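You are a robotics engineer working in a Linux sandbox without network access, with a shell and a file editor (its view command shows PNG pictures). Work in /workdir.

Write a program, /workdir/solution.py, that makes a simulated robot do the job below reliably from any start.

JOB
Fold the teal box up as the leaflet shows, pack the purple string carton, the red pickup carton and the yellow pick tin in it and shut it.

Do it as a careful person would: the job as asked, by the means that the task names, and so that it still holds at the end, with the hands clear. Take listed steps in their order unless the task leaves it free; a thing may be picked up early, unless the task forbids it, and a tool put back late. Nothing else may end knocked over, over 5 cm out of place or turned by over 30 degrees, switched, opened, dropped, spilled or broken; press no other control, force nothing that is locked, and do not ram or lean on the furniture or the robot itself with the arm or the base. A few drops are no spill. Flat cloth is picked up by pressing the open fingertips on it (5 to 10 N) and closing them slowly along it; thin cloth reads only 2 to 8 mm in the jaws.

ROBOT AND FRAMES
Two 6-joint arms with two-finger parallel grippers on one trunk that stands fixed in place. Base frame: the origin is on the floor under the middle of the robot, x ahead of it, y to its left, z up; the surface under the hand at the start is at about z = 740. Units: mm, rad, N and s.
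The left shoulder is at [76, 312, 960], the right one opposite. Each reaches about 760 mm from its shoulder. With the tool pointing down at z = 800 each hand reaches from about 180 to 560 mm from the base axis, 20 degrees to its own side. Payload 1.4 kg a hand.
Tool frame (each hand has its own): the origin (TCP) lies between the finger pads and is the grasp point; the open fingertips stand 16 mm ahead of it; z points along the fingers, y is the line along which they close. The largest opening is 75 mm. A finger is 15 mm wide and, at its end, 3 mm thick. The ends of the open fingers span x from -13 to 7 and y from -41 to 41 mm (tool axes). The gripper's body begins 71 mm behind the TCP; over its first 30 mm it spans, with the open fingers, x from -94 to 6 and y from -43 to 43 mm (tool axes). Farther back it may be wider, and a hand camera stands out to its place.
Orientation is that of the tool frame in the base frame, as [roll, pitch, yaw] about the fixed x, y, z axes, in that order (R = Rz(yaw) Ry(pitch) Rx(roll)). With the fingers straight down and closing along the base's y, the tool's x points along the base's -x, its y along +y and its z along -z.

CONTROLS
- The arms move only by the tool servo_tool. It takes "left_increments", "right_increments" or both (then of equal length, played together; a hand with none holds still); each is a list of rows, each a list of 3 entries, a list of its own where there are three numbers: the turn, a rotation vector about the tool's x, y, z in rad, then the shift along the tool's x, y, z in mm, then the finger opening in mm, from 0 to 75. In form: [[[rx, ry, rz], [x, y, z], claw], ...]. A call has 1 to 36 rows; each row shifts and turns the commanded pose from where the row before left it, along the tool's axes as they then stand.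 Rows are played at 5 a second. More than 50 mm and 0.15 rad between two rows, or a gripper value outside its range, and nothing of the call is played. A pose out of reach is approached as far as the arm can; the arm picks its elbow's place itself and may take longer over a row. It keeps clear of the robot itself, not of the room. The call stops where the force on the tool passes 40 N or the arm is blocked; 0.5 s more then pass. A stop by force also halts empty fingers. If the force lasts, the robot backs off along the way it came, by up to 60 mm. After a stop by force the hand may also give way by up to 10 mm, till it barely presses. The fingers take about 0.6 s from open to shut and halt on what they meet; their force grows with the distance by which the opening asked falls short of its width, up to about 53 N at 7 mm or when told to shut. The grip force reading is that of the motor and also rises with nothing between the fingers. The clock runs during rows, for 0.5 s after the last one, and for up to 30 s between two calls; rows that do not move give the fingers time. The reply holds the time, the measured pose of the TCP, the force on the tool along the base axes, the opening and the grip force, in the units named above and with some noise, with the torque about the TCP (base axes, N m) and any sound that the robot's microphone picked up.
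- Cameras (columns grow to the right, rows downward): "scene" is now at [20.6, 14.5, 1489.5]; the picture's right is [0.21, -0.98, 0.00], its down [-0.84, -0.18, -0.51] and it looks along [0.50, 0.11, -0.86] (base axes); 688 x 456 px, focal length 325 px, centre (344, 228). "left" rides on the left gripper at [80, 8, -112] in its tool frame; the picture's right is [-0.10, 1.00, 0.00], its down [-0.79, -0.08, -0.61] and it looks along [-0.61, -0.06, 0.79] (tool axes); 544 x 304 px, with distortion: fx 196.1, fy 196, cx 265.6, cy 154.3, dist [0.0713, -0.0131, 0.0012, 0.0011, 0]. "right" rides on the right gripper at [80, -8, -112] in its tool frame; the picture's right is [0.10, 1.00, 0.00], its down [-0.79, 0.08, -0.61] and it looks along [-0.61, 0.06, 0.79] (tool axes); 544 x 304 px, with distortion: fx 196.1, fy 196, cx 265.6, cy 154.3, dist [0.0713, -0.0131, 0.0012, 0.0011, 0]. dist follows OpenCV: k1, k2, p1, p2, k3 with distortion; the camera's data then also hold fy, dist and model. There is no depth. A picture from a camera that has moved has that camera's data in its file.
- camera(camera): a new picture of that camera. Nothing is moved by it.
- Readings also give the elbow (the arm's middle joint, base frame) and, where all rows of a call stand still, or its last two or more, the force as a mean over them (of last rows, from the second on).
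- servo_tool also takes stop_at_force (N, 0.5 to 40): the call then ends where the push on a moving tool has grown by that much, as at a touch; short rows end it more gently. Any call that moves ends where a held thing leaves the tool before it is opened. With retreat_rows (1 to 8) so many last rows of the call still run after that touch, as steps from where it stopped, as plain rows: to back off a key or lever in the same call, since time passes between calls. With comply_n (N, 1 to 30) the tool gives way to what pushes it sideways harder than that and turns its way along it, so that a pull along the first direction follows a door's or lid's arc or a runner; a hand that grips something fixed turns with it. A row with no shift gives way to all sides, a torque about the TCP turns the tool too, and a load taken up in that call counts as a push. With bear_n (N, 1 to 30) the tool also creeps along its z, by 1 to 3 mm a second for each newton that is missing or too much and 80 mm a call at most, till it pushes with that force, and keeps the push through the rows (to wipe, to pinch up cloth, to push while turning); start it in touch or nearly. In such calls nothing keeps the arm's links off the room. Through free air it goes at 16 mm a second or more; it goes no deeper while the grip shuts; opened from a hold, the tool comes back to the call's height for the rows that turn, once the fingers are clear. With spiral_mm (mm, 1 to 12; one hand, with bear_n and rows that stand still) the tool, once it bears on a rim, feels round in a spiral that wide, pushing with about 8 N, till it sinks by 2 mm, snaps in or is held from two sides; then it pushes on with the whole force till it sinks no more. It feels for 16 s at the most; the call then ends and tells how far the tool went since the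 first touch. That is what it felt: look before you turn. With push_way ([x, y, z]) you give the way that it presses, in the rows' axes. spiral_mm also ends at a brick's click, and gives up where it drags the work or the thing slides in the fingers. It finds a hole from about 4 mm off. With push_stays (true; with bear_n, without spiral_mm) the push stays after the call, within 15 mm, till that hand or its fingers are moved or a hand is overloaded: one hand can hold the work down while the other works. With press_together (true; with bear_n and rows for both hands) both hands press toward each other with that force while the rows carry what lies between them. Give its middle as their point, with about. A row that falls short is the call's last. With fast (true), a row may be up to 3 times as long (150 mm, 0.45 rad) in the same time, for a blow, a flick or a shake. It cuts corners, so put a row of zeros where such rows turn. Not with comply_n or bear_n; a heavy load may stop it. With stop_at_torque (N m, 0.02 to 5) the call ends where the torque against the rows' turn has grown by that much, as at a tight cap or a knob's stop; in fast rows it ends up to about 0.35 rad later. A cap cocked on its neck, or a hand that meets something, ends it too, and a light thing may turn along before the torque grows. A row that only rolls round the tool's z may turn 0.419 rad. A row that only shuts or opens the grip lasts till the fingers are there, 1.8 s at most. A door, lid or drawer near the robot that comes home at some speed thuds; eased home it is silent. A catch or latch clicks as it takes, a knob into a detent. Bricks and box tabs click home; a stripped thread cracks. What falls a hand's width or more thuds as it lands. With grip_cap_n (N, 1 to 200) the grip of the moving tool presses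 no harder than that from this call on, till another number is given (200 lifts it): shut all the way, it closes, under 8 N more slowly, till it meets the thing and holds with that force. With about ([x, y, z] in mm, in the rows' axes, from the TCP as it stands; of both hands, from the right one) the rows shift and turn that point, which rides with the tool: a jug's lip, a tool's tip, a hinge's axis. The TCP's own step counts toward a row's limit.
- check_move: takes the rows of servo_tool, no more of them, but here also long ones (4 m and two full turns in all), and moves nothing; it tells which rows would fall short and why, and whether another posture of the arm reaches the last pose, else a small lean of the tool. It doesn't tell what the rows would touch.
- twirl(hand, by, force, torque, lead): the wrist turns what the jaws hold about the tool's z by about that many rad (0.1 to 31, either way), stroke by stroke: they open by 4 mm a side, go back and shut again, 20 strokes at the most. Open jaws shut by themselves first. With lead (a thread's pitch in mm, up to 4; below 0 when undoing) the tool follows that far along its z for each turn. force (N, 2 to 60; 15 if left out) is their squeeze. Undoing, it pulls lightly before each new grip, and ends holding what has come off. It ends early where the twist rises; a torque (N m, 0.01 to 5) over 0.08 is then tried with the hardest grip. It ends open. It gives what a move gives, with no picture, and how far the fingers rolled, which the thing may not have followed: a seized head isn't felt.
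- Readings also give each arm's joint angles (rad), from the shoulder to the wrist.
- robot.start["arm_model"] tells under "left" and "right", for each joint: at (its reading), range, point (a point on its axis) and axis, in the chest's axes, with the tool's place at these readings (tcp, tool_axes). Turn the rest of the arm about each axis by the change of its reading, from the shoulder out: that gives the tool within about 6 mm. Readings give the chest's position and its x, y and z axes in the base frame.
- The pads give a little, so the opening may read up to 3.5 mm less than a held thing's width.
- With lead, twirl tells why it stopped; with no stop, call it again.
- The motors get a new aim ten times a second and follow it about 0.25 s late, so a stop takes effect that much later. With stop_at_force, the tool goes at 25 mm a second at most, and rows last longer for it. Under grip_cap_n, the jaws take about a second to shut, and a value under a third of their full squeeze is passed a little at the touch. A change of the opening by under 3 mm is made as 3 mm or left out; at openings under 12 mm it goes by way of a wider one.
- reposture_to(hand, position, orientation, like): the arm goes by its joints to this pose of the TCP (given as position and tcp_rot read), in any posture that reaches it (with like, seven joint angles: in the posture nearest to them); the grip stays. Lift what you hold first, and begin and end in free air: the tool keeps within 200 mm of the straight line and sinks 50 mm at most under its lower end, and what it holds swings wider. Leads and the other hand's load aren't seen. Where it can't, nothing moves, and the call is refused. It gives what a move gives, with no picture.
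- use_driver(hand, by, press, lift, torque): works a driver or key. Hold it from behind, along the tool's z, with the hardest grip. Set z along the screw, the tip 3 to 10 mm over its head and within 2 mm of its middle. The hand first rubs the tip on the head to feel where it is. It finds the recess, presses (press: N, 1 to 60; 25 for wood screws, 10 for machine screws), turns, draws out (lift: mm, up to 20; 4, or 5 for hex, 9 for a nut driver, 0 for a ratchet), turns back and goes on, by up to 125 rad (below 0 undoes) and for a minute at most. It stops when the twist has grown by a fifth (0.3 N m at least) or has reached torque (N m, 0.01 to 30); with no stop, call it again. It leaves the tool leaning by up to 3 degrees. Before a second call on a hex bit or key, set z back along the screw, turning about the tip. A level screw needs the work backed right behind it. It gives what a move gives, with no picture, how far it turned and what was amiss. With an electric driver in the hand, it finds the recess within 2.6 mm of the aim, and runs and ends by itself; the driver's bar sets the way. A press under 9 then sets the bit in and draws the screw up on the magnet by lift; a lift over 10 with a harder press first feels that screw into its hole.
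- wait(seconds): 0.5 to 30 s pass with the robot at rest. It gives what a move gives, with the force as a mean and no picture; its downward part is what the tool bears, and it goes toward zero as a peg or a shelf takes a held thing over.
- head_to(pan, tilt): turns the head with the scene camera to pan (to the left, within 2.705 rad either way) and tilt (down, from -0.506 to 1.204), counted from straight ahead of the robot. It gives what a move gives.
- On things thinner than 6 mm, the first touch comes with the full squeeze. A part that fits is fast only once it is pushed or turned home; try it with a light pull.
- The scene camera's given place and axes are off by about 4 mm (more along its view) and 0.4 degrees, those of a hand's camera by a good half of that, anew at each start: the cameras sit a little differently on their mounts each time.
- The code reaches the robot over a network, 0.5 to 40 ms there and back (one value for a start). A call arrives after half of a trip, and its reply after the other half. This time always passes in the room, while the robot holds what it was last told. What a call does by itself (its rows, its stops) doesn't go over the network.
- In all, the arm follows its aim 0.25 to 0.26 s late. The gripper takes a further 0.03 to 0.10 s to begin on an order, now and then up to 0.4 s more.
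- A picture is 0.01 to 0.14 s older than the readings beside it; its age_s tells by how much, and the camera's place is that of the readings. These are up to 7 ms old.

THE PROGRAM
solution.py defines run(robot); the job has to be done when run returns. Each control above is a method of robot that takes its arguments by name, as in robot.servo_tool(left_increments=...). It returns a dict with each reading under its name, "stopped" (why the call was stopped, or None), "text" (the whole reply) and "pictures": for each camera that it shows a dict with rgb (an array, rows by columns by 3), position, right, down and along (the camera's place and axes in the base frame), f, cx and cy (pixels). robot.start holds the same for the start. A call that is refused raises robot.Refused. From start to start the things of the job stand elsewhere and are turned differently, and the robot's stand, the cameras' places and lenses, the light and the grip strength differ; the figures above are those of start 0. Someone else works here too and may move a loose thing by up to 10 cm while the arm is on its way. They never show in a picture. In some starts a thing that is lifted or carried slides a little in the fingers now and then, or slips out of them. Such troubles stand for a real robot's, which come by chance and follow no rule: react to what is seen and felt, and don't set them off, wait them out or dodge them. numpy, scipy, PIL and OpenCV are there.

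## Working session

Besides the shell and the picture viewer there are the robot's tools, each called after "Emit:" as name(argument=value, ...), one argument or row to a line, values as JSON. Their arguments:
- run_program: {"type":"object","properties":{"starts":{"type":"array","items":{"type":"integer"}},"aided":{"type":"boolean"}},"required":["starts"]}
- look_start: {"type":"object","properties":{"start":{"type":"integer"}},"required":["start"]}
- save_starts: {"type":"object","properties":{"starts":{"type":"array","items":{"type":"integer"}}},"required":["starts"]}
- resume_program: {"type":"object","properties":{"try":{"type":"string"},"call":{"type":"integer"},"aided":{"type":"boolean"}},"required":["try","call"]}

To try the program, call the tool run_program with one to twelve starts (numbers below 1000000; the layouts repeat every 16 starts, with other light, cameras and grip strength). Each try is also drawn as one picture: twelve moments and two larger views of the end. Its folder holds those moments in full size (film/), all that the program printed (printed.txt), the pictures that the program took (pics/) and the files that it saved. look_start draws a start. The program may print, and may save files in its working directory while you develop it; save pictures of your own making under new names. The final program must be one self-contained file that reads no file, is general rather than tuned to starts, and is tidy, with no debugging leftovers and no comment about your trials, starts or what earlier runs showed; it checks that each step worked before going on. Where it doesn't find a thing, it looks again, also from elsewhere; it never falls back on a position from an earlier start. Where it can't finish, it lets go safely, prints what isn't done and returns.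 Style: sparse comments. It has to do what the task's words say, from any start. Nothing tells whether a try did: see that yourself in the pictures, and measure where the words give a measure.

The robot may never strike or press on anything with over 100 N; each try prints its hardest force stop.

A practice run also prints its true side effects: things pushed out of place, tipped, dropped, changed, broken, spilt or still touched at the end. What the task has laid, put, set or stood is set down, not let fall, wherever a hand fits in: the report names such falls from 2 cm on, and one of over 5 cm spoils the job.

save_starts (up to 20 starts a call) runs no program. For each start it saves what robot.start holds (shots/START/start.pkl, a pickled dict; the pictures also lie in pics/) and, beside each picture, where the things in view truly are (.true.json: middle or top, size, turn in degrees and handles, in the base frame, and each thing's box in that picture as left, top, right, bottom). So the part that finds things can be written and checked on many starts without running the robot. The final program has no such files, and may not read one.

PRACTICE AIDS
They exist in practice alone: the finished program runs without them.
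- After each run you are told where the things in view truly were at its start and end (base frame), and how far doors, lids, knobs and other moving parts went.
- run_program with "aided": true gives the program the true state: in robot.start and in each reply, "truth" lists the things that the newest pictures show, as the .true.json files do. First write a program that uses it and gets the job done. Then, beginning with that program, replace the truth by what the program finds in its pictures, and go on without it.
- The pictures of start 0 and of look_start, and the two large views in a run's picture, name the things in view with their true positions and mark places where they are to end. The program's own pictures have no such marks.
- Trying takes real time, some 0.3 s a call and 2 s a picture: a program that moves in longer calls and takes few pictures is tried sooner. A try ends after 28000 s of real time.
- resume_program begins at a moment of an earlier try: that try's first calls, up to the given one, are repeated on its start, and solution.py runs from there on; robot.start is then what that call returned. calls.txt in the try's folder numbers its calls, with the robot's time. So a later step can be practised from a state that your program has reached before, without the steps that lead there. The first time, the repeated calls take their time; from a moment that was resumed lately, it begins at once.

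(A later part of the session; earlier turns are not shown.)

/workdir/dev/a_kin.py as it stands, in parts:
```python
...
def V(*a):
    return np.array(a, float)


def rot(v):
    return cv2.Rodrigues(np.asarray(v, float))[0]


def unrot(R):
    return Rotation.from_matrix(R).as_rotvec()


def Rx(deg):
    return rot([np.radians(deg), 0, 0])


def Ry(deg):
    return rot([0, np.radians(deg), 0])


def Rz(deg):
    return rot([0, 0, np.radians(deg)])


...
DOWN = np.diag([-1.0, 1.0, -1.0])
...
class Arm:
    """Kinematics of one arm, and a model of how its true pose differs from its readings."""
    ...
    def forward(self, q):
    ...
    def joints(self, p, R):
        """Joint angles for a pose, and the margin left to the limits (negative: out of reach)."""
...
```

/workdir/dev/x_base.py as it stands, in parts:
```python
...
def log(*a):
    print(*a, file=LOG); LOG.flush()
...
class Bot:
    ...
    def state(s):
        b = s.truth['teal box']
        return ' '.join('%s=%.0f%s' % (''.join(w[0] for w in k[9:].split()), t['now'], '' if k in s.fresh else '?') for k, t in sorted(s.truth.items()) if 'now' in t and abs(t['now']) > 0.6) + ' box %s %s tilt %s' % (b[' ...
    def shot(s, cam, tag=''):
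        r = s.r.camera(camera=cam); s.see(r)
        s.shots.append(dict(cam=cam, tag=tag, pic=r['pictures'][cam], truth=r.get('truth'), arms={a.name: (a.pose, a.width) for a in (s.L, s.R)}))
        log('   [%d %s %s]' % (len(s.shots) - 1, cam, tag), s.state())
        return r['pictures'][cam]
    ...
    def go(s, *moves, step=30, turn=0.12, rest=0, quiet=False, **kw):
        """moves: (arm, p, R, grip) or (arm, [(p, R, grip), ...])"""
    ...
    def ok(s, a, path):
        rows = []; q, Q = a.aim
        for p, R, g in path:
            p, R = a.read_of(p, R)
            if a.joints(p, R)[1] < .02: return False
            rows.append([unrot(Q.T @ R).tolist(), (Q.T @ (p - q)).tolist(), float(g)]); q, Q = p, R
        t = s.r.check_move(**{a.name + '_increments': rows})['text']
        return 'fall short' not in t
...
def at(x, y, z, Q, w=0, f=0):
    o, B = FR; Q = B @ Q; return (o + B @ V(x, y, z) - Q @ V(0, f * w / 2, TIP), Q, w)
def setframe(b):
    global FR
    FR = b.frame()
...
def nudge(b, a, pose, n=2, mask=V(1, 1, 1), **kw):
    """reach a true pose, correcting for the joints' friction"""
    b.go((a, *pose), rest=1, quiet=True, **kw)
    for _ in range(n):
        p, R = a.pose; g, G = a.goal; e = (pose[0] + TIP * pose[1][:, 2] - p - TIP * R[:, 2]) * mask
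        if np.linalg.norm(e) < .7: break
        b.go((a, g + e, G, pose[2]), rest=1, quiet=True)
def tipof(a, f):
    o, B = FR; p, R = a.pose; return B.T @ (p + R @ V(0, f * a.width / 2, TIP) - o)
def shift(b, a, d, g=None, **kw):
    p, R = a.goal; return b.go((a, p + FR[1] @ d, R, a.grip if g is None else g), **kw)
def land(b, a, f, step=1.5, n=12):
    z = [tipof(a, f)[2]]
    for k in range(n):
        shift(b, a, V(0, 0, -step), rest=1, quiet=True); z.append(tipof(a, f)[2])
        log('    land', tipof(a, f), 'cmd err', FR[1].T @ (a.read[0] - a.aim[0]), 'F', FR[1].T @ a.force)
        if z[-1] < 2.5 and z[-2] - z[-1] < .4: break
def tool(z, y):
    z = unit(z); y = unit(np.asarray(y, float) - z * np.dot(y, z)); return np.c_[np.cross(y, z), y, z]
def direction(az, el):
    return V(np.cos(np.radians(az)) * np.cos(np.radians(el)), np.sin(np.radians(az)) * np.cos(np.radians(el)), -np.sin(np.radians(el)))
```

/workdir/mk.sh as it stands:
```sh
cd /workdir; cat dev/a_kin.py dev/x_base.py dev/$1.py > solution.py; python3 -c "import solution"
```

```bash
cd /workdir; cut -c1-200 $(ls -d runs/*/ | tail -1)log.txt
```

```text
25  0 0 | 0 0 | 0 0 | 0 0 | 0 0 | 0 0 |
30  0 0 | 0 0 | 0 0 | 0 0 | 0 0 | 0 0 |
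35  0 0 | 0 0 | 0 0 | 0 0 | 0 0 | 0 0 |
40  0 0 | 0 0 | 0 0 | 0 0 | 0 0 | 0 0 |
45  0 0 | 0 0 | 0 0 | 0 0 | 0 0 | 0 0 |
50  0 0 | 0 0 | 0 0 | 0 0 | 0 0 | 0 0 |
```

```bash
cd /workdir; cat dev/kp.py
cat > dev/e6.py <<'E'
RESUME = '014_start1'
def main(b, robot):
    setframe(b); L, R = b.L, b.R
    H = Rz(40) @ Ry(-5) @ DOWN
    b.go((R, [at(0, 0, 100, H, 0), at(0, 0, 15, H, 0)]), rest=2, quiet=True)
    b.go((R, [at(0, 0, -14, H, 0)]), rest=2, step=6)
    Q = Rx(-8) @ DOWN; f = 1
    b.go((L, [at(0, 208, 150, Q, 75, f), at(0, 208, 12, Q, 75, f)]), rest=2)
    nudge(b, L, at(0, 207, 4, Q, 75, f)); land(b, L, f)
    shift(b, L, V(0, -8, 0), rest=1, step=3); log(tipof(L, f))
    shift(b, L, V(0, -8, 0), rest=1, step=3); log(tipof(L, f)); b.shot('left', 'pushed')
    for k in range(10):
        shift(b, L, V(0, -.15 * k, 4), rest=1, step=2); log(tipof(L, f))
        if k % 2: b.shot('left', 'up')
    shift(b, L, V(0, 30, 0), rest=2, step=6); b.shot('left', 'released')
    robot.wait(seconds=20); b.shot('left', 'later')
E
sh mk.sh e6
```

```text
import pickle,sys,glob
from a_kin import *
np.set_printoptions(suppress=True,precision=1,linewidth=200)
A=[];y=[];seen=set();D=[]
for run in('006_start12','009_start12','010_start15'):
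    S=pickle.load(open(f'/workdir/runs/{run}/states.pkl','rb'))
    for t,s in S.items():
        for d in pickle.loads(s)[:2]:
            a=Arm.__new__(Arm); a.__dict__=d
            e=np.linalg.norm(a.aim[0]-a.read[0]); key=(a.name,tuple(a.aim[0].round(1)))
            if e>40 or e<5.5 or key in seen: continue
            seen.add(key)
            q=a.joints(*a.read)[0]; dq=a.joints(*a.aim)[0]-q
            p,R,P,X=a.forward(q); J=np.vstack([np.cross(X,(p-P)/1000).T,X.T])
            M=-np.linalg.inv(J.T)[:3]*dq; A.append(M); y.append(a.force); D.append(dq)
s=least_squares(lambda k:np.vstack(A)@k[[0,0,0,1,2,2]]-np.concatenate(y),np.ones(3)*10,loss='cauchy'); print(s.x)
for M,f,dq in zip(A,y,D): print(f,M@s.x[[0,0,0,1,2,2]],M@V(80,80,80,10,10,10),np.degrees(dq))
```

Emit:
resume_program(
  try="014_start1",
  call=36,
  aided=true,
)

```text
start 1: the program ran to its end; ended at 117 s after 32 calls; force stops 0; side effects: order box is still touched; picture: runs/016_start1/film.png
truly, at the start (base frame, mm): teal box middle [424.0, -125.0, 741.0], turned -177.0 degrees; purple string carton middle [483.0, 184.0, 750.0], turned -95.0 degrees; teal box inside top [424.0, -127.0, 743.0], turned -177.0 degrees; red pickup carton middle [396.0, 186.0, 753.0], turned -102.0 degrees; yellow pick tin middle [656.0, 148.0, 749.0], turned -2.0 degrees; teal box right side middle [296.0, -132.0, 741.0], turned to -0.0 degrees (shut 90.0, open 0.0); teal box right front ear middle [290.0, -14.0, 741.0], turned to -0.0 degrees (shut 90.0, open 0.0); teal box right back ear middle [302.0, -249.0, 741.0], turned to 0.0 degrees (shut 90.0, open 0.0); teal box front wall middle [418.0, -7.0, 741.0], turned to -0.0 degrees (shut 90.0, open 0.0); teal box wall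 top middle [416.0, 23.0, 741.0], turned to -0.0 degrees (shut 90.0, open 0.0); teal box inner wall middle [415.0, 52.0, 741.0], turned to -0.0 degrees (shut 90.0, open 0.0); teal box back wall middle [430.0, -243.0, 741.0], turned to -0.0 degrees (shut 90.0, open 0.0); caddy middle [500.0, 440.0, 756.0], turned -90.0 degrees; teal box right lid wing middle [318.0, -366.0, 741.0], turned to 0.0 degrees (shut 90.0, open 0.0); teal box left side middle [552.0, -118.0, 741.0], turned to 0.0 degrees (shut 90.0, open 0.0); teal box left front ear middle [546.0, -1.0, 741.0], turned to -0.0 degrees (shut 90.0, open 0.0)
truly, at the end (base frame, mm): teal box middle [424.0, -125.0, 741.0], turned -177.0 degrees; purple string carton middle [483.0, 184.0, 750.0], turned -95.0 degrees; teal box inside top [424.0, -127.0, 743.0], turned -177.0 degrees; red pickup carton middle [396.0, 186.0, 753.0], turned -102.0 degrees; teal box inner wall middle [415.0, 52.0, 743.0], turned to 0.3 degrees (shut 90.0, open 0.0); teal box wall top middle [416.0, 23.0, 742.0], turned to 0.6 degrees (shut 90.0, open 0.0); teal box front wall middle [418.0, -7.0, 742.0], turned to 0.8 degrees (shut 90.0, open 0.0); teal box back wall middle [430.0, -243.0, 741.0], turned to 0.0 degrees (shut 90.0, open 0.0); teal box right side middle [296.0, -132.0, 742.0], turned to 0.0 degrees (shut 90.0, open 0.0); teal box left side middle [552.0, -118.0, 741.0], turned to 0.0 degrees (shut 90.0, open 0.0); teal box right front ear middle [290.0, -14.0, 742.0], turned to -0.0 degrees (shut 90.0, open 0.0); teal box left front ear middle [546.0, -1.0, 742.0], turned to -0.0 degrees (shut 90.0, open 0.0); teal box right back ear middle [302.0, -249.0, 742.0], turned to 0.0 degrees (shut 90.0, open 0.0); teal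 box left back ear middle [558.0, -236.0, 741.0], turned to 0.0 degrees (shut 90.0, open 0.0); teal box lid middle [436.0, -356.0, 741.0], turned to -0.0 degrees (shut 90.0, open 0.0); teal box right lid wing middle [318.0, -365.0, 741.0], turned to 0.0 degrees (shut 90.0, open 0.0)
truly, parts that move: teal box right side turns from 90 (shut) to 0 (open) degrees: -0 at the start, -0 to -0 on the way, 0 at the end; teal box right front ear turns from 90 (shut) to 0 (open) degrees: -0 at the start, -0 to -0 on the way, -0 at the end; teal box right back ear turns from 90 (shut) to 0 (open) degrees: 0 at the start, 0 to 0 on the way, 0 at the end; teal box front wall turns from 90 (shut) to 0 (open) degrees: -0 at the start, -0 to 1.4 on the way, 0.8 at the end; teal box wall top turns from 90 (shut) to 0 (open) degrees: -0 at the start, -0 to 0.6 on the way, 0.6 at the end; teal box inner wall turns from 90 (shut) to 0 (open) degrees: -0 at the start, -0 to 0.3 on the way, 0.3 at the end; teal box back wall turns from 90 (shut) to 0 (open) degrees: -0 at the start, -0 to -0 on the way, 0 at the end; teal box right lid wing turns from 90 (shut) to 0 (open) degrees: 0 at the start, 0 to 0 on the way, 0 at the end
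```

```bash
cd /workdir; cut -c1-200 $(ls -d runs/*/ | tail -1)log.txt
```

```text
69 right tip [ 2.  -0.5  4.7] err [ 2.1 -0.6 18.8] rot [-0.2 -0.2 -0.1] F [-3.7 -2.8  9.9] w 0.0  
73 left tip [  1.9 171.1  20.5] err [1.9 0.3 3.3] rot [-0.  -0.1 -0. ] F [ 0.6 -0.5  1.3] w 74.7  
    land [ -0.7 205.2   1.9] cmd err [1.6 0.  3.2] F [0.7 0.1 1. ]
    land [ -0.7 205.7   1.2] cmd err [1.7 0.5 4. ] F [ 0.6 -0.3  1.2]
    land [ -0.7 205.7   0.6] cmd err [1.7 0.5 4.9] F [1.  0.2 1.4]
    land [ -0.6 205.7   0.5] cmd err [1.8 0.6 6.3] F [0.4 0.1 1.9]
81 left tip [ -1.1 167.8   5.3] err [1.4 7.5 5.7] rot [ 0.8 -0.   0.1] F [-2.7  3.2  2.1] w 74.7  
[ -1.2 204.8   0.6]
82 left tip [ -1.4 164.6   4.6] err [ 1.2 12.   4.8] rot [1.9 0.  0.3] F [-2.1  3.9  2.5] w 74.7  
[ -1.6 201.7   0.6]
   [0 left pushed]  box [424.0, -125.0, 741.0] -177.0 tilt 0
84 left tip [ -2.  163.2   5. ] err [ 0.6 10.5  1.4] rot [ 2.  -0.1  0.3] F [-4.   4.7  0.9] w 74.7  
[ -2.1 200.3   1.1]
85 left tip [ -1.9 163.2   6.5] err [ 0.7 10.6 -1.2] rot [2.1 0.1 0.3] F [-1.9  3.7  0.7] w 74.7  
[ -2.1 200.3   2.6]
   [1 left up] fw=1 box [424.0, -125.0, 741.0] -177.0 tilt 0
86 left tip [ -1.7 163.    8.3] err [ 0.9 10.8 -3.4] rot [2.1 0.1 0.3] F [-1.7  2.6 -0.8] w 74.7  
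[ -1.9 200.2   4.4]
87 left tip [ -1.9 163.1   8.7] err [ 0.7 11.3 -7. ] rot [2.1 0.2 0.3] F [-0.6  3.2 -0.7] w 74.7  
[ -2.1 200.3   4.9]
   [2 left up] fw=1 box [424.0, -125.0, 741.0] -177.0 tilt 0
88 left tip [ -4.6 159.4  12.8] err [-1.9  8.2 -7. ] rot [ 1.7  0.7 -0.1] F [ 1.4  0.5 -1.5] w 74.7  
[ -4.6 196.5   8.6]
90 left tip [ -2.3 154.4  18.5] err [ 0.1  4.  -5. ] rot [ 1.1 -0.  -0.1] F [ 1.2 -0.3 -1.2] w 74.7  
[ -2.3 191.4  14. ]
   [3 left up] fw=1 box [424.0, -125.0, 741.0] -177.0 tilt 0
91 left tip [ -2.5 153.6  22.3] err [-0.   4.2 -5.3] rot [1.1 0.1 0. ] F [ 0.1  0.1 -0.9] w 74.7  
[ -2.5 190.7  17.7]
92 left tip [ -1.9 152.   27.1] err [ 0.6  3.6 -4.4] rot [0.9 0.  0. ] F [-1.1  0.4 -0.7] w 74.7  
[ -1.9 189.   22.5]
   [4 left up] fw=1 box [424.0, -125.0, 741.0] -177.0 tilt 0
94 left tip [ -1.6 150.5  31.1] err [ 0.8  3.3 -4.4] rot [1. 0. 0.] F [ 0.9  0.3 -1.4] w 74.7  
[ -1.6 187.5  26.5]
95 left tip [ -1.5 148.8  34.7] err [ 1.   2.9 -4.8] rot [1. 0. 0.] F [ 0.   0.6 -1.2] w 74.7  
[ -1.5 185.8  30.1]
   [5 left up] fw=1 box [424.0, -125.0, 741.0] -177.0 tilt 0
97 left tip [ -3.6 175.   37.6] err [-1.2 -0.8 -1.9] rot [0.6 0.4 0.1] F [ 2.6 -2.1 -0.4] w 74.7  
   [6 left released] fw=1 box [424.0, -125.0, 741.0] -177.0 tilt 0
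   [7 left later] fw=1 box [424.0, -125.0, 741.0] -177.0 tilt 0
```

```bash
cd /workdir; python3 - <<'E'
import pickle
for s in pickle.load(open('runs/016_start1/shots.pkl','rb')):
    print(s['tag'],[(t['name'][9:],t['now']) for t in s['truth'] if abs(t.get('now',0))>.05])
E
sed -i "s/'%s=%.0f%s'/'%s=%.1f%s'/" dev/x_base.py
cat > dev/e6.py <<'E'
RESUME = '014_start1'
def main(b, robot):
    setframe(b); L, R = b.L, b.R
    H = Rz(20) @ DOWN
    Q = tool(direction(-90, 50), V(0, 0, -1)); f = 1
    if not b.ok(L, [at(50, 215, 150, Q, 75, f), at(50, 190, 3, Q, 75, f)]): Q = tool(direction(-90, 50), V(0, 0, 1)); f = -1
    b.go((R, [at(-146, -30, 100, H, 0), at(-146, -30, 15, H, 0)]), (L, [at(50, 225, 150, Q, 75, f)]), rest=2)
    for z in (4, 0, -4, -8, -12):
        b.go((R, [at(-146, -30, z, H, 0)]), rest=2, step=2); b.shot('left', 'press %d' % z)
        if b.truth['teal box']['tilt'] >= 8: break
    else: return
    b.go((L, [at(50, 235, 40, Q, 75, f), at(50, 215, 8, Q, 75, f), at(50, 183, 2, Q, 75, f)]), rest=2, step=8); b.shot('left', 'under')
    b.go((R, [at(-146, -30, 15, H, 0)]), rest=2, step=3); b.shot('left', 'down')
    H = Rz(40) @ Rx(15) @ DOWN
    b.go((R, [at(-146, -30, 50, H, 0), at(0, 20, 50, H, 0)]), rest=2)
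    b.go((R, [at(0, 20, -14, H, 0)]), rest=2, step=4); b.shot('left', 'held')
    for z in (10, 20, 30, 40, 50):
        b.go((L, [at(50, 183 - z * .3, z, Q, 75, f)]), rest=3, step=3); log(tipof(L, f)); b.shot('left', 'at %d' % z)
    b.go((L, [at(50, 183, 5, Q, 75, f)]), rest=3, step=5); b.shot('left', 'released')
    robot.wait(seconds=20); b.shot('left', 'later')
E
sh mk.sh e6
```

```text
pushed []
up [('front wall', 0.7)]
up [('wall top', 0.1), ('front wall', 1.4)]
up [('wall top', 0.6), ('inner wall', 0.3), ('front wall', 0.8)]
up [('wall top', 0.6), ('inner wall', 0.3), ('front wall', 0.8)]
up [('wall top', 0.6), ('inner wall', 0.3), ('front wall', 0.8)]
released [('inner wall', 0.3), ('wall top', 0.6), ('front wall', 0.8)]
later [('inner wall', 0.3), ('wall top', 0.6), ('front wall', 0.8)]
```

Emit:
resume_program(
  try="014_start1",
  call=36,
  aided=true,
)

```text
start 1: the program ran to its end; ended at 122 s after 31 calls; force stops 0; side effects: order box is still touched; order box inner is still touched; picture: runs/017_start1/film.png
truly, at the start (base frame, mm): teal box middle [424.0, -125.0, 741.0], turned -177.0 degrees; purple string carton middle [483.0, 184.0, 750.0], turned -95.0 degrees; teal box inside top [424.0, -127.0, 743.0], turned -177.0 degrees; red pickup carton middle [396.0, 186.0, 753.0], turned -102.0 degrees; yellow pick tin middle [656.0, 148.0, 749.0], turned -2.0 degrees; teal box right side middle [296.0, -132.0, 741.0], turned to -0.0 degrees (shut 90.0, open 0.0); teal box right front ear middle [290.0, -14.0, 741.0], turned to -0.0 degrees (shut 90.0, open 0.0); teal box right back ear middle [302.0, -249.0, 741.0], turned to 0.0 degrees (shut 90.0, open 0.0); teal box front wall middle [418.0, -7.0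, 741.0], turned to -0.0 degrees (shut 90.0, open 0.0); teal box wall top middle [416.0, 23.0, 741.0], turned to -0.0 degrees (shut 90.0, open 0.0); teal box inner wall middle [415.0, 52.0, 741.0], turned to -0.0 degrees (shut 90.0, open 0.0); teal box back wall middle [430.0, -243.0, 741.0], turned to -0.0 degrees (shut 90.0, open 0.0); caddy middle [500.0, 440.0, 756.0], turned -90.0 degrees; teal box right lid wing middle [318.0, -366.0, 741.0], turned to 0.0 degrees (shut 90.0, open 0.0); teal box left side middle [552.0, -118.0, 741.0], turned to 0.0 degrees (shut 90.0, open 0.0); teal box left front ear middle [546.0, -1.0, 741.0], turned to -0.0 degrees (shut 90.0, open 0.0)
truly, at the end (base frame, mm): teal box middle [423.0, -125.0, 741.0], turned -177.0 degrees; purple string carton middle [483.0, 184.0, 750.0], turned -95.0 degrees; teal box inside top [423.0, -127.0, 743.0], turned -177.0 degrees; red pickup carton middle [396.0, 186.0, 753.0], turned -102.0 degrees; yellow pick tin middle [656.0, 148.0, 749.0], turned -2.0 degrees; teal box inner wall middle [413.0, 50.0, 759.0], turned to 2.7 degrees (shut 90.0, open 0.0); teal box wall top middle [415.0, 22.0, 751.0], turned to 2.9 degrees (shut 90.0, open 0.0); teal box front wall middle [416.0, -7.0, 746.0], turned to 9.9 degrees (shut 90.0, open 0.0); teal box left front ear middle [544.0, -1.0, 742.0], turned to 0.0 degrees (shut 90.0, open 0.0); teal box left side middle [551.0, -118.0, 741.0], turned to 0.0 degrees (shut 90.0, open 0.0); teal box right side middle [295.0, -132.0, 741.0], turned to 0.0 degrees (shut 90.0, open 0.0); teal box back wall middle [429.0, -243.0, 741.0], turned to 0.0 degrees (shut 90.0, open 0.0); teal box right front ear middle [289.0, -15.0, 742.0], turned to 0.0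 degrees (shut 90.0, open 0.0); teal box left back ear middle [557.0, -236.0, 742.0], turned to 1.3 degrees (shut 90.0, open 0.0); teal box right back ear middle [301.0, -249.0, 742.0], turned to 1.3 degrees (shut 90.0, open 0.0); teal box lid middle [435.0, -356.0, 741.0], turned to -0.0 degrees (shut 90.0, open 0.0)
truly, parts that move: teal box right side turns from 90 (shut) to 0 (open) degrees: -0 at the start, -4.5 to -0 on the way, 0 at the end; teal box right front ear turns from 90 (shut) to 0 (open) degrees: -0 at the start, -0 to -0 on the way, 0 at the end; teal box right back ear turns from 90 (shut) to 0 (open) degrees: 0 at the start, 0 to 2.6 on the way, 1.3 at the end; teal box front wall turns from 90 (shut) to 0 (open) degrees: -0 at the start, -0.1 to 20.7 on the way, 9.9 at the end; teal box wall top turns from 90 (shut) to 0 (open) degrees: -0 at the start, -0 to 7.9 on the way, 2.9 at the end; teal box inner wall turns from 90 (shut) to 0 (open) degrees: -0 at the start, -0 to 6.9 on the way, 2.7 at the end; teal box back wall turns from 90 (shut) to 0 (open) degrees: -0 at the start, -0.8 to 2 on the way, 0 at the end; teal box right lid wing turns from 90 (shut) to 0 (open) degrees: 0 at the start, 0 to 0.2 on the way, 0.2 at the end
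```

```bash
cd /workdir; cut -c1-200 $(ls -d runs/*/ | tail -1)log.txt
```

```text
67 right tip [-143.5  -28.4   16.7] err [2.5 1.6 1.7] rot [ 0.  -0.3  0.1] F [ 0.4 -1.   0.9] w 0.0  
67 left tip [ 49.5 199.8 174.6] err [-0.4  3.5  0.5] rot [ 0.6 -0.2  0.1] F [-2.7  1.4 -0.5] w 74.7  
69 right tip [-144.6  -29.1    5.1] err [1.4 0.9 1.1] rot [ 0.  -0.2  0.1] F [ 0.7 -0.   1.6] w 0.0  
   [0 left press 4]  box [424.0, -125.0, 742.0] -177.0 tilt 0
71 right tip [-144.7  -28.8    4.4] err [1.3 1.2 4.4] rot [ 0.  -0.2  0.1] F [ 0.4 -0.4  4. ] w 0.0  
   [1 left press 0] rs=-1.3 box [424.0, -125.0, 742.0] -177.0 tilt 0
72 right tip [-144.7  -28.9    3.3] err [1.4 1.1 7.3] rot [ 0.  -0.2  0.1] F [-0.7 -0.4  8. ] w 0.0  
   [2 left press -4] bw=-0.7 rs=-3.8 box [424.0, -125.0, 744.0] -177.0 tilt 1
73 right tip [-144.5  -29.3   -0.7] err [1.6 0.7 7.3] rot [-0.  -0.1 -0. ] F [ 0.4 -0.4  6.1] w 0.0  
   [3 left press -8] bw=-0.7 rs=-4.0 box [418.0, -125.0, 778.0] -177.0 tilt 16
79 left tip [ 55.1 155.6  29.3] err [-0.9  1.8  3.1] rot [-0.2  0.  -0.2] F [ 1.  -0.4 -0.3] w 74.7  
   [4 left under] bw=-0.8 rs=-4.5 box [418.0, -125.0, 777.0] -177.0 tilt 16
82 right tip [-141.8  -31.1   12. ] err [-1.7 -0.8 -3. ] rot [-0.2  0.4 -0. ] F [-0.2 -1.2 -1. ] w 0.0  
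   [5 left down] bw=2.0 fw=3.0 iw=0.8 l=1.2 rbe=2.6 rs=-1.4 wt=1.1 box [423.0, -125.0, 748.0] -177.0 tilt 3
85 right tip [ 1.6 20.5 51.4] err [0.6 0.5 1.4] rot [ 0.1 -0.3  0.1] F [-3.2 -1.1 -0.1] w 0.0  
89 right tip [ 2.3 20.7  4.7] err [ 1.5  0.7 18.7] rot [-0.  -0.2  0.1] F [-3.7 -1.6  7.5] w 0.0  
   [6 left held] fw=8.3 iw=3.5 lbe=1.3 rbe=1.4 wt=4.1 box [423.0, -125.0, 741.0] -177.0 tilt 0
90 left tip [ 50.  156.1  29.8] err [-0.8  4.9 -4.4] rot [0.6 0.2 0.1] F [-0.7  1.3 -1. ] w 74.7  
[ 48.9 185.    6.1]
   [7 left at 10] fw=8.4 iw=3.5 lbe=1.3 rbe=1.4 wt=4.2 box [423.0, -125.0, 741.0] -177.0 tilt 0
92 left tip [ 50.1 155.5  34.7] err [-0.6  7.1 -9.5] rot [1.2 0.5 0. ] F [ 0.7  1.8 -2.7] w 74.7  
[ 48.9 184.6  11.3]
   [8 left at 20] fw=10.0 iw=4.3 lbe=1.3 rbe=1.4 wt=5.0 box [423.0, -125.0, 741.0] -177.0 tilt 0
94 left tip [ 50.2 153.   43.3] err [ -0.5   7.6 -10.8] rot [1.2 0.4 0.1] F [ 1.7  1.4 -2.5] w 74.7  
[ 49.  182.1  19.9]
   [9 left at 30] fw=12.9 iw=5.7 lbe=1.3 rbe=1.4 wt=6.6 box [423.0, -125.0, 741.0] -177.0 tilt 0
96 left tip [ 50.1 149.9  51.8] err [ -0.7   7.4 -12.3] rot [1.5 0.3 0.2] F [ 0.1  2.1 -3.1] w 74.7  
[ 48.9 179.2  28.5]
   [10 left at 40] fw=16.1 iw=6.8 lbe=1.3 rbe=1.3 wt=7.8 box [423.0, -125.0, 741.0] -177.0 tilt 0
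98 left tip [ 49.8 147.   61.4] err [ -0.9   7.5 -12.7] rot [1.7 0.5 0.2] F [ 1.6  1.1 -3.2] w 74.7  
[ 48.6 176.4  38.2]
   [11 left at 50] fw=20.7 iw=6.9 lbe=1.3 rbe=1.3 wt=7.9 box [423.0, -125.0, 741.0] -177.0 tilt 0
101 left tip [ 50.5 157.8  30.4] err [-0.4  3.4  1.4] rot [1.  0.1 0.3] F [-0.7 -0.1  0.6] w 74.7  
   [12 left released] fw=10.0 iw=2.9 lbe=1.3 rbe=1.3 wt=3.0 box [423.0, -125.0, 741.0] -177.0 tilt 0
   [13 left later] fw=9.9 iw=2.7 lbe=1.3 rbe=1.3 wt=2.9 box [423.0, -125.0, 741.0] -177.0 tilt 0
```

```bash
cd /workdir
cat > dev/e7.py <<'E'
RESUME = None
def main(b, robot):
    L, R = b.L, b.R; rng = np.random.default_rng(1); D = []
    b.go((R, V(380, -250, 950), DOWN, 0), (L, V(300, 620, 950), Rz(50) @ DOWN, 0), quiet=True, rest=2)
    def rows(a, p, Q, g):
        q, A = a.aim; return [[unrot(A.T @ Q).tolist(), (A.T @ (p - q)).tolist(), g]]
    def clear(a, p, Q):
        q, A = a.aim; w = unrot(A.T @ Q); J = [a.joints(q + (p - q) * t, A @ rot(w * t)) for t in np.linspace(0, 1, 25)]
        return min(j[1] for j in J) > .03 and abs(np.diff([j[0] for j in J], axis=0)).max() < .5
    while len(D) < 700:
        p = V(rng.uniform(100, 330), rng.uniform(-520, 150), rng.uniform(720, 950))
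        Q = tool(direction(rng.uniform(-100, 130), rng.uniform(10, 90)), rng.normal(size=3))
        if (p - 166 * Q[:, 2])[0] > 230 or not clear(R, p, Q): continue
        g = float(rng.choice([0, 75])); D.append(('body', R.aim, (p, Q), g, robot.check_move(right_increments=rows(R, p, Q, g))['text']))
    b.go((R, V(400, -330, 900), DOWN, 0), (L, V(400, 250, 900), DOWN, 0), quiet=True, rest=2)
    while len(D) < 1400:
        c = V(rng.uniform(300, 480), rng.uniform(-200, 50), 770); P = []
        for a in (L, R):
            P.append((c + rng.uniform(-1, 1, 3) * V(70, 50, 30) + V(0, 20 * a.side, 0), tool(direction(-90 * a.side + rng.uniform(-80, 80), rng.uniform(35, 90)), rng.normal(size=3))))
        if not (clear(L, *P[0]) and clear(R, *P[1])): continue
        g = float(rng.choice([0, 75])); D.append(('arms', (L.aim, R.aim), P, g, robot.check_move(left_increments=rows(L, *P[0], g), right_increments=rows(R, *P[1], g))['text']))
    pickle.dump(D, open('checks.pkl', 'wb'))
E
sh mk.sh e7
```

```text
(no output)
```

Emit:
run_program(
  starts=[1],
  aided=true,
)

```text
start 1: the program ran to its end; ended at 20 s after 1402 calls; force stops 0; side effects: none; picture: runs/018_start1/film.png
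truly, at the start (base frame, mm): teal box middle [424.0, -125.0, 741.0], turned -177.0 degrees; purple string carton middle [483.0, 184.0, 750.0], turned -95.0 degrees; teal box inside top [424.0, -127.0, 743.0], turned -177.0 degrees; red pickup carton middle [396.0, 186.0, 753.0], turned -102.0 degrees; yellow pick tin middle [656.0, 148.0, 749.0], turned -2.0 degrees; teal box right side middle [296.0, -132.0, 741.0], turned to -0.0 degrees (shut 90.0, open 0.0); teal box right front ear middle [290.0, -14.0, 741.0], turned to -0.0 degrees (shut 90.0, open 0.0); teal box right back ear middle [302.0, -249.0, 741.0], turned to 0.0 degrees (shut 90.0, open 0.0); teal box front wall middle [418.0, -7.0, 741.0], turned to -0.0 degrees (shut 90.0, open 0.0); teal box wall top middle [416.0, 23.0, 741.0], turned to -0.0 degrees (shut 90.0, open 0.0); teal box inner wall middle [415.0, 52.0, 741.0], turned to -0.0 degrees (shut 90.0, open 0.0); teal box back wall middle [430.0, -243.0, 741.0], turned to -0.0 degrees (shut 90.0, open 0.0); caddy middle [500.0, 440.0, 756.0], turned -90.0 degrees; teal box right lid wing middle [318.0, -366.0, 741.0], turned to 0.0 degrees (shut 90.0, open 0.0); teal box left side middle [552.0, -118.0, 741.0], turned to 0.0 degrees (shut 90.0, open 0.0); teal box left front ear middle [546.0, -1.0, 741.0], turned to -0.0 degrees (shut 90.0, open 0.0)
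truly, at the end (base frame, mm): teal box middle [424.0, -125.0, 741.0], turned -177.0 degrees; purple string carton middle [483.0, 184.0, 750.0], turned -95.0 degrees; teal box inside top [424.0, -127.0, 743.0], turned -177.0 degrees; red pickup carton middle [396.0, 186.0, 753.0], turned -102.0 degrees; yellow pick tin middle [656.0, 148.0, 749.0], turned -2.0 degrees; teal box lid middle [436.0, -356.0, 741.0], turned to 0.0 degrees (shut 90.0, open 0.0); teal box right lid wing middle [318.0, -366.0, 741.0], turned to 0.0 degrees (shut 90.0, open 0.0); teal box back wall middle [430.0, -243.0, 741.0], turned to -0.0 degrees (shut 90.0, open 0.0); teal box right back ear middle [302.0, -249.0, 741.0], turned to 0.0 degrees (shut 90.0, open 0.0); teal box lid flap middle [441.0, -464.0, 741.0], turned to 0.0 degrees (shut 90.0, open 0.0); teal box left lid wing middle [554.0, -353.0, 741.0], turned to 0.0 degrees (shut 90.0, open 0.0); teal box left back ear middle [558.0, -236.0, 741.0], turned to 0.0 degrees (shut 90.0, open 0.0); teal box inner wall middle [415.0, 52.0, 741.0], turned to -0.0 degrees (shut 90.0, open 0.0); teal box right side middle [296.0, -132.0, 741.0], turned to -0.0 degrees (shut 90.0, open 0.0); caddy middle [500.0, 440.0, 756.0], turned -90.0 degrees; teal box wall top middle [416.0, 23.0, 741.0], turned to -0.0 degrees (shut 90.0, open 0.0)
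truly, parts that move: teal box right side turns from 90 (shut) to 0 (open) degrees: -0 at the start, -0 to -0 on the way, -0 at the end; teal box right front ear turns from 90 (shut) to 0 (open) degrees: -0 at the start, -0 to -0 on the way, -0 at the end; teal box right back ear turns from 90 (shut) to 0 (open) degrees: 0 at the start, 0 to 0 on the way, 0 at the end; teal box front wall turns from 90 (shut) to 0 (open) degrees: -0 at the start, -0 to -0 on the way, -0 at the end; teal box wall top turns from 90 (shut) to 0 (open) degrees: -0 at the start, -0 to -0 on the way, -0 at the end; teal box inner wall turns from 90 (shut) to 0 (open) degrees: -0 at the start, -0 to -0 on the way, -0 at the end; teal box back wall turns from 90 (shut) to 0 (open) degrees: -0 at the start, -0 to -0 on the way, -0 at the end; teal box right lid wing turns from 90 (shut) to 0 (open) degrees: 0 at the start, 0 to 0 on the way, 0 at the end
```

```bash
cd /workdir; python3 - <<'E'
import pickle,glob,re,collections
D=pickle.load(open(sorted(glob.glob('runs/*/checks.pkl'))[-1],'rb'))
C=collections.Counter((d[0],re.sub(r'-?[\d.]+','#',d[4])[:420]) for d in D)
for k,v in C.most_common(9): print(v,k)
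E
```

```text
429 ('arms', 'every row is in reach')
319 ('body', 'every row is in reach')
216 ('body', "right hand would fall short: row # (row #: the arm would meet the robot's body; short by # mm and # rad; no clear posture reaches the last pose from here)")
193 ('arms', 'left hand would fall short: row # (row #: the arm would meet the other arm; short by # mm and # rad; another posture of the arm reaches the last pose)\nright hand would fall short: row # (row #: the arm would meet the other arm; short by # mm and # rad; another posture of the arm reaches the last pose)')
149 ('body', "right hand would fall short: row # (row #: the arm would meet the robot's body; short by # mm and # rad; no clear posture reaches the last pose from here; it does with the tool turned by [#, #, #] rad about the base axes)")
31 ('arms', 'left hand would fall short: row # (row #: the arm would meet the other arm; short by # mm and # rad; another posture of the arm reaches the last pose)')
16 ('body', "right hand would fall short: row # (row #: the arm would meet the robot's body; short by # mm and # rad; another posture of the arm reaches the last pose)")
16 ('arms', 'right hand would fall short: row # (row #: the arm would meet the other arm; short by # mm and # rad; another posture of the arm reaches the last pose)')
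12 ('arms', "left hand would fall short: row # (row #: the arm would meet the robot's body; short by # mm and # rad; no clear posture reaches the last pose from here; it does with the tool turned by [#, #, #] rad about the base axes)")
```

```bash
cd /workdir; cat > /tmp/t.py <<'E'
import sys,os,pickle,re; os.chdir('/tmp')
exec(open('/workdir/dev/a_kin.py').read()+open('/workdir/dev/x_base.py').read())
st=pickle.load(open('/workdir/shots/1/start.pkl','rb')); R=Arm('right',st); L=Arm('left',st)
D=pickle.load(open('/workdir/runs/018_start1/checks.pkl','rb'))
def keys(a,p,Q):
    q=a.joints(p,Q)[0]; _,_,P,_=a.forward(q)
    return np.array([P[2],(P[2]+P[3])/2,P[3],P[4],p+Q@V(-44,0,-100),p+Q@V(80,0,-112),p+Q@V(-20,0,-50),p])
def lerp(A,B,t): return A[0]+(B[0]-A[0])*t, A[1]@rot(unrot(A[1].T@B[1])*t)
Bd=[];Fr=[]
for k,A,T,g,txt in D:
    if k!='body': continue
    m=re.search(r'short by ([\d.]+) mm',txt)
    if m:
        t=1-float(m.group(1))/np.linalg.norm(T[0]-A[0]); Bd.append(keys(R,*lerp(A,T,t)))
    else: Fr.append(keys(R,*T))
Bd=np.array(Bd);Fr=np.array(Fr)
import matplotlib; 
E
python3 /tmp/t.py 2>&1 | tail -1; sed -i '$d' /tmp/t.py; cat >> /tmp/t.py <<'E'
im=np.full((700,1500,3),255,np.uint8)
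for j,k in enumerate((0,2,3,4,5)):
    for S,col in((Fr,(0,170,0)),(Bd,(0,0,255))):
        for p in S[:,k]:
            cv2.circle(im,(int(j*300+60+p[0]*.6),int(100-p[1]*.6)),1,col,-1); cv2.circle(im,(int(j*300+60+p[0]*.6),int(690-(p[2]-700)*.5)),1,col,-1)
    cv2.circle(im,(j*300+60,100),60,0,1); cv2.circle(im,(j*300+60,100),120,0,1)
cv2.imwrite('/workdir/pics/t.png',im)
E
python3 /tmp/t.py
```

```text
ModuleNotFoundError: No module named 'matplotlib'
```

View /workdir/pics/t.png

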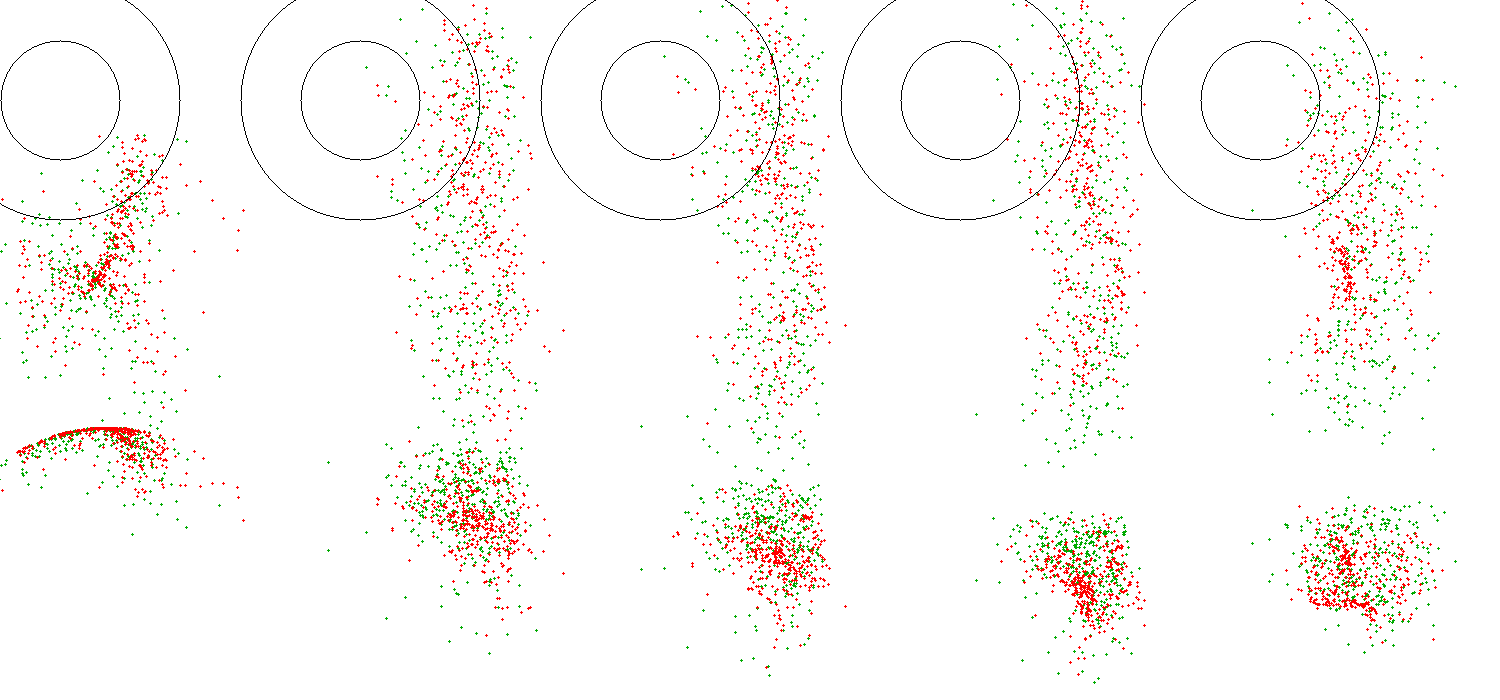

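```bash
cd /workdir; head -n 16 /tmp/t.py > /tmp/u.py; cat > /tmp/u.py <<'E'
import sys,os,pickle,re; os.chdir('/tmp')
exec(open('/workdir/dev/a_kin.py').read()+open('/workdir/dev/x_base.py').read())
st=pickle.load(open('/workdir/shots/1/start.pkl','rb')); R=Arm('right',st); L=Arm('left',st)
D=pickle.load(open('/workdir/runs/018_start1/checks.pkl','rb'))
def keys(a,p,Q,g):
    q=a.joints(p,Q)[0]; _,_,P,_=a.forward(q)
    return np.array([P[2],(P[2]+P[3])/2,.25*P[2]+.75*P[3],P[3],P[4],p+Q@V(-44,0,-125),p+Q@V(80,8*a.side,-112),p+Q@V(-44,25,-80),p+Q@V(-44,-25,-80),p+Q@V(-20,g/2+8,-40),p+Q@V(-20,-g/2-8,-40),p+Q@V(0,g/2,5),p+Q@V(0,-g/2,5)])
G=[0,1,1,2,3,4,5,6,6,7,7,8,8]
def lerp(A,B,t): return A[0]+(B[0]-A[0])*t, A[1]@rot(unrot(A[1].T@B[1])*t)
Bd=[];Fr=[];B2=[];F2=[]
for k,A,T,g,txt in D:
    m=re.search(r'short by ([\d.]+) mm',txt)
    if k=='body':
        if m: Bd.append(keys(R,*lerp(A,T,1-float(m.group(1))/np.linalg.norm(T[0]-A[0])),g))
        else: Fr.append(keys(R,*T,g))
    elif 'body' not in txt:
        if not m: F2.append([keys(a,*T[i],g) for i,a in enumerate((L,R))])
        elif txt.count('short by')==2:
            t=1-float(m.group(1))/np.linalg.norm(T[0][0]-A[0][0]); B2.append([keys(a,*lerp(A[i],T[i],t),g) for i,a in enumerate((L,R))])
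Bd,Fr,B2,F2=map(np.array,(Bd,Fr,B2,F2))
def sd(K,x):
    r=x[:9][G]; Y=K.copy(); Y[...,1]=abs(Y[...,1])
    def box(lo,hi):
        d=np.maximum(lo-Y,Y-hi); return np.linalg.norm(np.maximum(d,0),axis=-1)+np.minimum(d.max(-1),0)
    d1=box(V(-100,-1,x[10]),V(x[9],x[12],x[11])); d2=np.hypot(Y[...,0]-x[17],Y[...,1])-x[13]
    d3=np.hypot(np.hypot(Y[...,0]-x[16],Y[...,1]-300),np.maximum(0,np.maximum(Y[...,2]-x[15],900-Y[...,2])))-x[14]; d3[...,:2]=999
    return np.stack([d1,d2,d3],-1)-r[:,None]
x0=V(45,40,40,40,40,30,30,15,10, 110,890,920,350,60,50,980,60,0)
best=None
rng=np.random.default_rng(0)
for i in range(8):
    s=least_squares(lambda x:np.r_[sd(Bd,x).min((1,2)),np.minimum(0,sd(Fr,x).min((1,2))),(x-x0)*.05],x0+rng.normal(size=18)*15,loss='cauchy',f_scale=5)
    if best is None or s.cost<best.cost: best=s
x=best.x; print(x); e=sd(Bd,x); print(np.percentile(e.min((1,2)),[2,10,50,90,98]),np.percentile(sd(Fr,x).min((1,2)),[0,2,5]))
print(np.bincount(e.reshape(len(e),-1).argmin(1),minlength=39).reshape(13,3).T)
def s2(K,r): r=r[G]; return (np.linalg.norm(K[:,0,:,None]-K[:,1,None],axis=-1)-r[:,None]-r).min((1,2))
s=least_squares(lambda r:np.r_[s2(B2,r),np.minimum(0,s2(F2,r)),(r-x0[:9])*.05],x0[:9],loss='cauchy',f_scale=5); print(s.x,np.percentile(s2(B2,s.x),[2,10,50,90,98]),np.percentile(s2(F2,s.x),[0,2,5]))
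E
python3 /tmp/u.py
```

```text
[ 45.   40.5  45.7  42.1  35.   33.7  33.6  21.5   8.6 306.  965.6 905.6 525.2 -28.6  55.6 956.4  57.4  15.9]
[-12.9  -7.1   0.5   9.4  18.5] [-13.8  -6.1  -3. ]
[[ 0  2  7 27 97 72 27 34 31  1  3  0  0]
 [ 0  0  0  1  0  0  0  0  0  0  0  0  0]
 [ 0  0  0  0  1  0 63  4  4  3  2  1  1]]
[45.  71.5 24.9 67.  33.6 -1.1  6.3 10.   4.8] [-23.  -13.6   2.6  19.6  40.1] [-104.9  -44.4  -13.6]
```

```bash
cd /workdir; head -n 9 /tmp/u.py > /tmp/v.py; cat >> /tmp/v.py <<'E'
Bd=[];Fr=[]
def feat(p,Q,g):
    K=keys(R,p,Q,g); r=np.hypot(K[:,0]-60,K[:,1]+300); return np.r_[R.joints(p,Q)[0],r,K[:,2],K[:,0],K[:,1]]
for k,A,T,g,txt in D:
    m=re.search(r'short by ([\d.]+) mm',txt)
    if k=='body':
        if m: Bd.append(feat(*lerp(A,T,1-float(m.group(1))/np.linalg.norm(T[0]-A[0])),g))
        else: Fr.append(feat(*T,g))
Bd,Fr=np.array(Bd),np.array(Fr)
im=np.full((600,1500,3),255,np.uint8)
for j,(a,b) in enumerate(((2,3),(2,1),(2,0),(3,4),(4,5),(9,22),(10,23),(11,24),(12,25),(13,26))):
    Al=np.vstack([Bd,Fr]); lo,hi=Al.min(0),Al.max(0)
    for S,col in((Fr,(0,170,0)),(Bd,(0,0,255))):
        for p in (S-lo)/(hi-lo): cv2.circle(im,(int(j%5*300+10+280*p[a]),int(j//5*300+290-270*p[b])),1,col,-1)
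    cv2.putText(im,'%d:%.1f..%.1f  %d:%.1f..%.1f'%(a,lo[a],hi[a],b,lo[b],hi[b]),(j%5*300,j//5*300+12),0,.4,0)
cv2.imwrite('/workdir/pics/t.png',im)
E
python3 /tmp/v.py
```

```text
(no output)
```

View /workdir/pics/t.png

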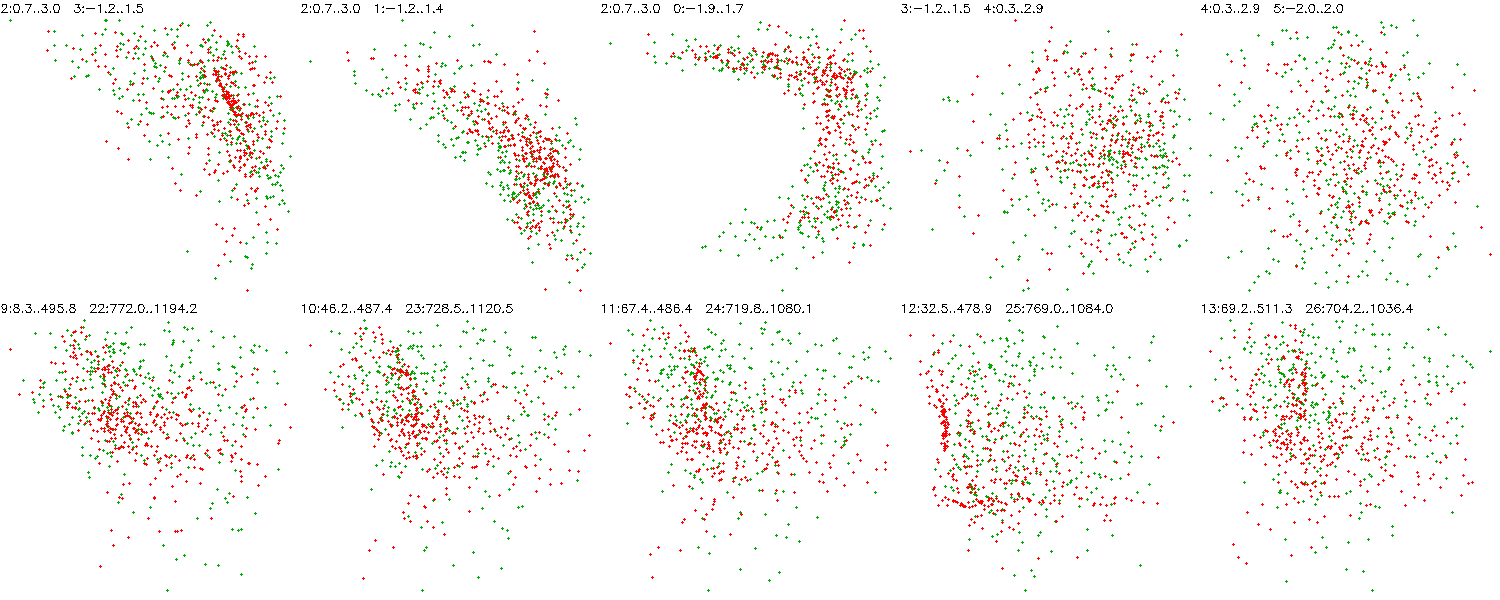

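```bash
cd /workdir; head -n 19 /tmp/u.py > /tmp/w.py; cat >> /tmp/w.py <<'E'
def sd(K,x):
    r=x[:9][G]; Y=K.copy(); Y[...,1]=abs(Y[...,1])
    def box(xx,yy,z0,z1):
        lo,hi=V(-100,-1,z0),V(xx,yy,z1)
        d=np.maximum(lo-Y,Y-hi); return np.linalg.norm(np.maximum(d,0),axis=-1)+np.minimum(d.max(-1),0)
    d1=box(*x[9:13]); d2=box(x[13],x[14],0,x[15])
    d3=np.hypot(np.hypot(Y[...,0]-60,Y[...,1]-300),np.maximum(0,np.maximum(Y[...,2]-x[16],700-Y[...,2])))-x[17]; d3[...,:2]=999
    return np.stack([d1,d2,d3],-1)-r[:,None]
x0=V(45,40,40,40,40,35,33,20,10, 110,350,850,900,150,350,780,960,55)
best=None
rng=np.random.default_rng(0)
for i in range(25):
    s=least_squares(lambda x:np.r_[sd(Bd,x).min((1,2)),np.minimum(0,sd(Fr,x).min((1,2))),(x-x0)*np.r_[[.3]*9,[.01]*9]],x0+rng.normal(size=18)*np.r_[[3]*9,[60]*7,10,5],loss='cauchy',f_scale=5,max_nfev=60)
    if best is None or s.cost<best.cost: best=s
x=best.x; print(x); e=sd(Bd,x); print(np.percentile(e.min((1,2)),[2,10,50,90,98]),np.percentile(sd(Fr,x).min((1,2)),[0,2,5]))
print(np.bincount(e.reshape(len(e),-1).argmin(1),minlength=39).reshape(13,3).T)
E
python3 /tmp/w.py; python3 - <<'E'
import pickle
D=pickle.load(open('/workdir/runs/018_start1/checks.pkl','rb'))
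for d in [d for d in D if 'short by' in d[4]][:4]: print(d[2][0].round(),d[4][:170])
E
```

```text
[ 193. -384.  780.] right hand would fall short: row 1 (row 1: the arm would meet the robot's body; short by 64.0 mm and 0.681 rad; no clear posture reaches the last pose from here; it does 
[ 165. -376.  867.] right hand would fall short: row 1 (row 1: the arm would meet the robot's body; short by 39.0 mm and 0.035 rad; no clear posture reaches the last pose from here)
[ 130. -268.  817.] right hand would fall short: row 1 (row 1: the arm would meet the robot's body; short by 135.0 mm and 0.471 rad; no clear posture reaches the last pose from here)
[191. 110. 766.] right hand would fall short: row 1 (row 1: the arm would meet the robot's body; short by 8.0 mm and 0.035 rad; no clear posture reaches the last pose from here; it does wTraceback (most recent call last):
  File "/tmp/w.py", line 32, in <module>
    s=least_squares(lambda x:np.r_[sd(Bd,x).min((1,2)),np.minimum(0,sd(Fr,x).min((1,2))),(x-x0)*np.r_[[.3]*9,[.01]*9]],x0+rng.normal(size=18)*np.r_[[3]*9,[60]*7,10,5],loss='cauchy',f_scale=5,max_nfev=60)
    return func(*args, **kwargs)
    vector_fun = VectorFunction(
        fun_wrapped,
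    ...<6 lines>...
        workers=workers
    )
    self._update_fun()
    ~~~~~~~~~~~~~~~~^^
    self.f = self.fun_wrapped(xp_copy(self.x))
             ~~~~~~~~~~~~~~~~^^^^^^^^^^^^^^^^^
    return np.atleast_1d(self.fun(x))
                         ~~~~~~~~^^^
    return self.f(x, *self.args, **self.kwargs)
           ~~~~~~^^^^^^^^^^^^^^^^^^^^^^^^^^^^^^
  File "/tmp/w.py", line 32, in <lambda>
    s=least_squares(lambda x:np.r_[sd(Bd,x).min((1,2)),np.minimum(0,sd(Fr,x).min((1,2))),(x-x0)*np.r_[[.3]*9,[.01]*9]],x0+rng.normal(size=18)*np.r_[[3]*9,[60]*7,10,5],loss='cauchy',f_scale=5,max_nfev=60)
                                   ~~^^^^^^
  File "/tmp/w.py", line 21, in sd
    r=x[:9][G]; Y=K.copy(); Y[...,1]=abs(Y[...,1])
                                         ~^^^^^^^
TypeError: list indices must be integers or slices, not tuple
```

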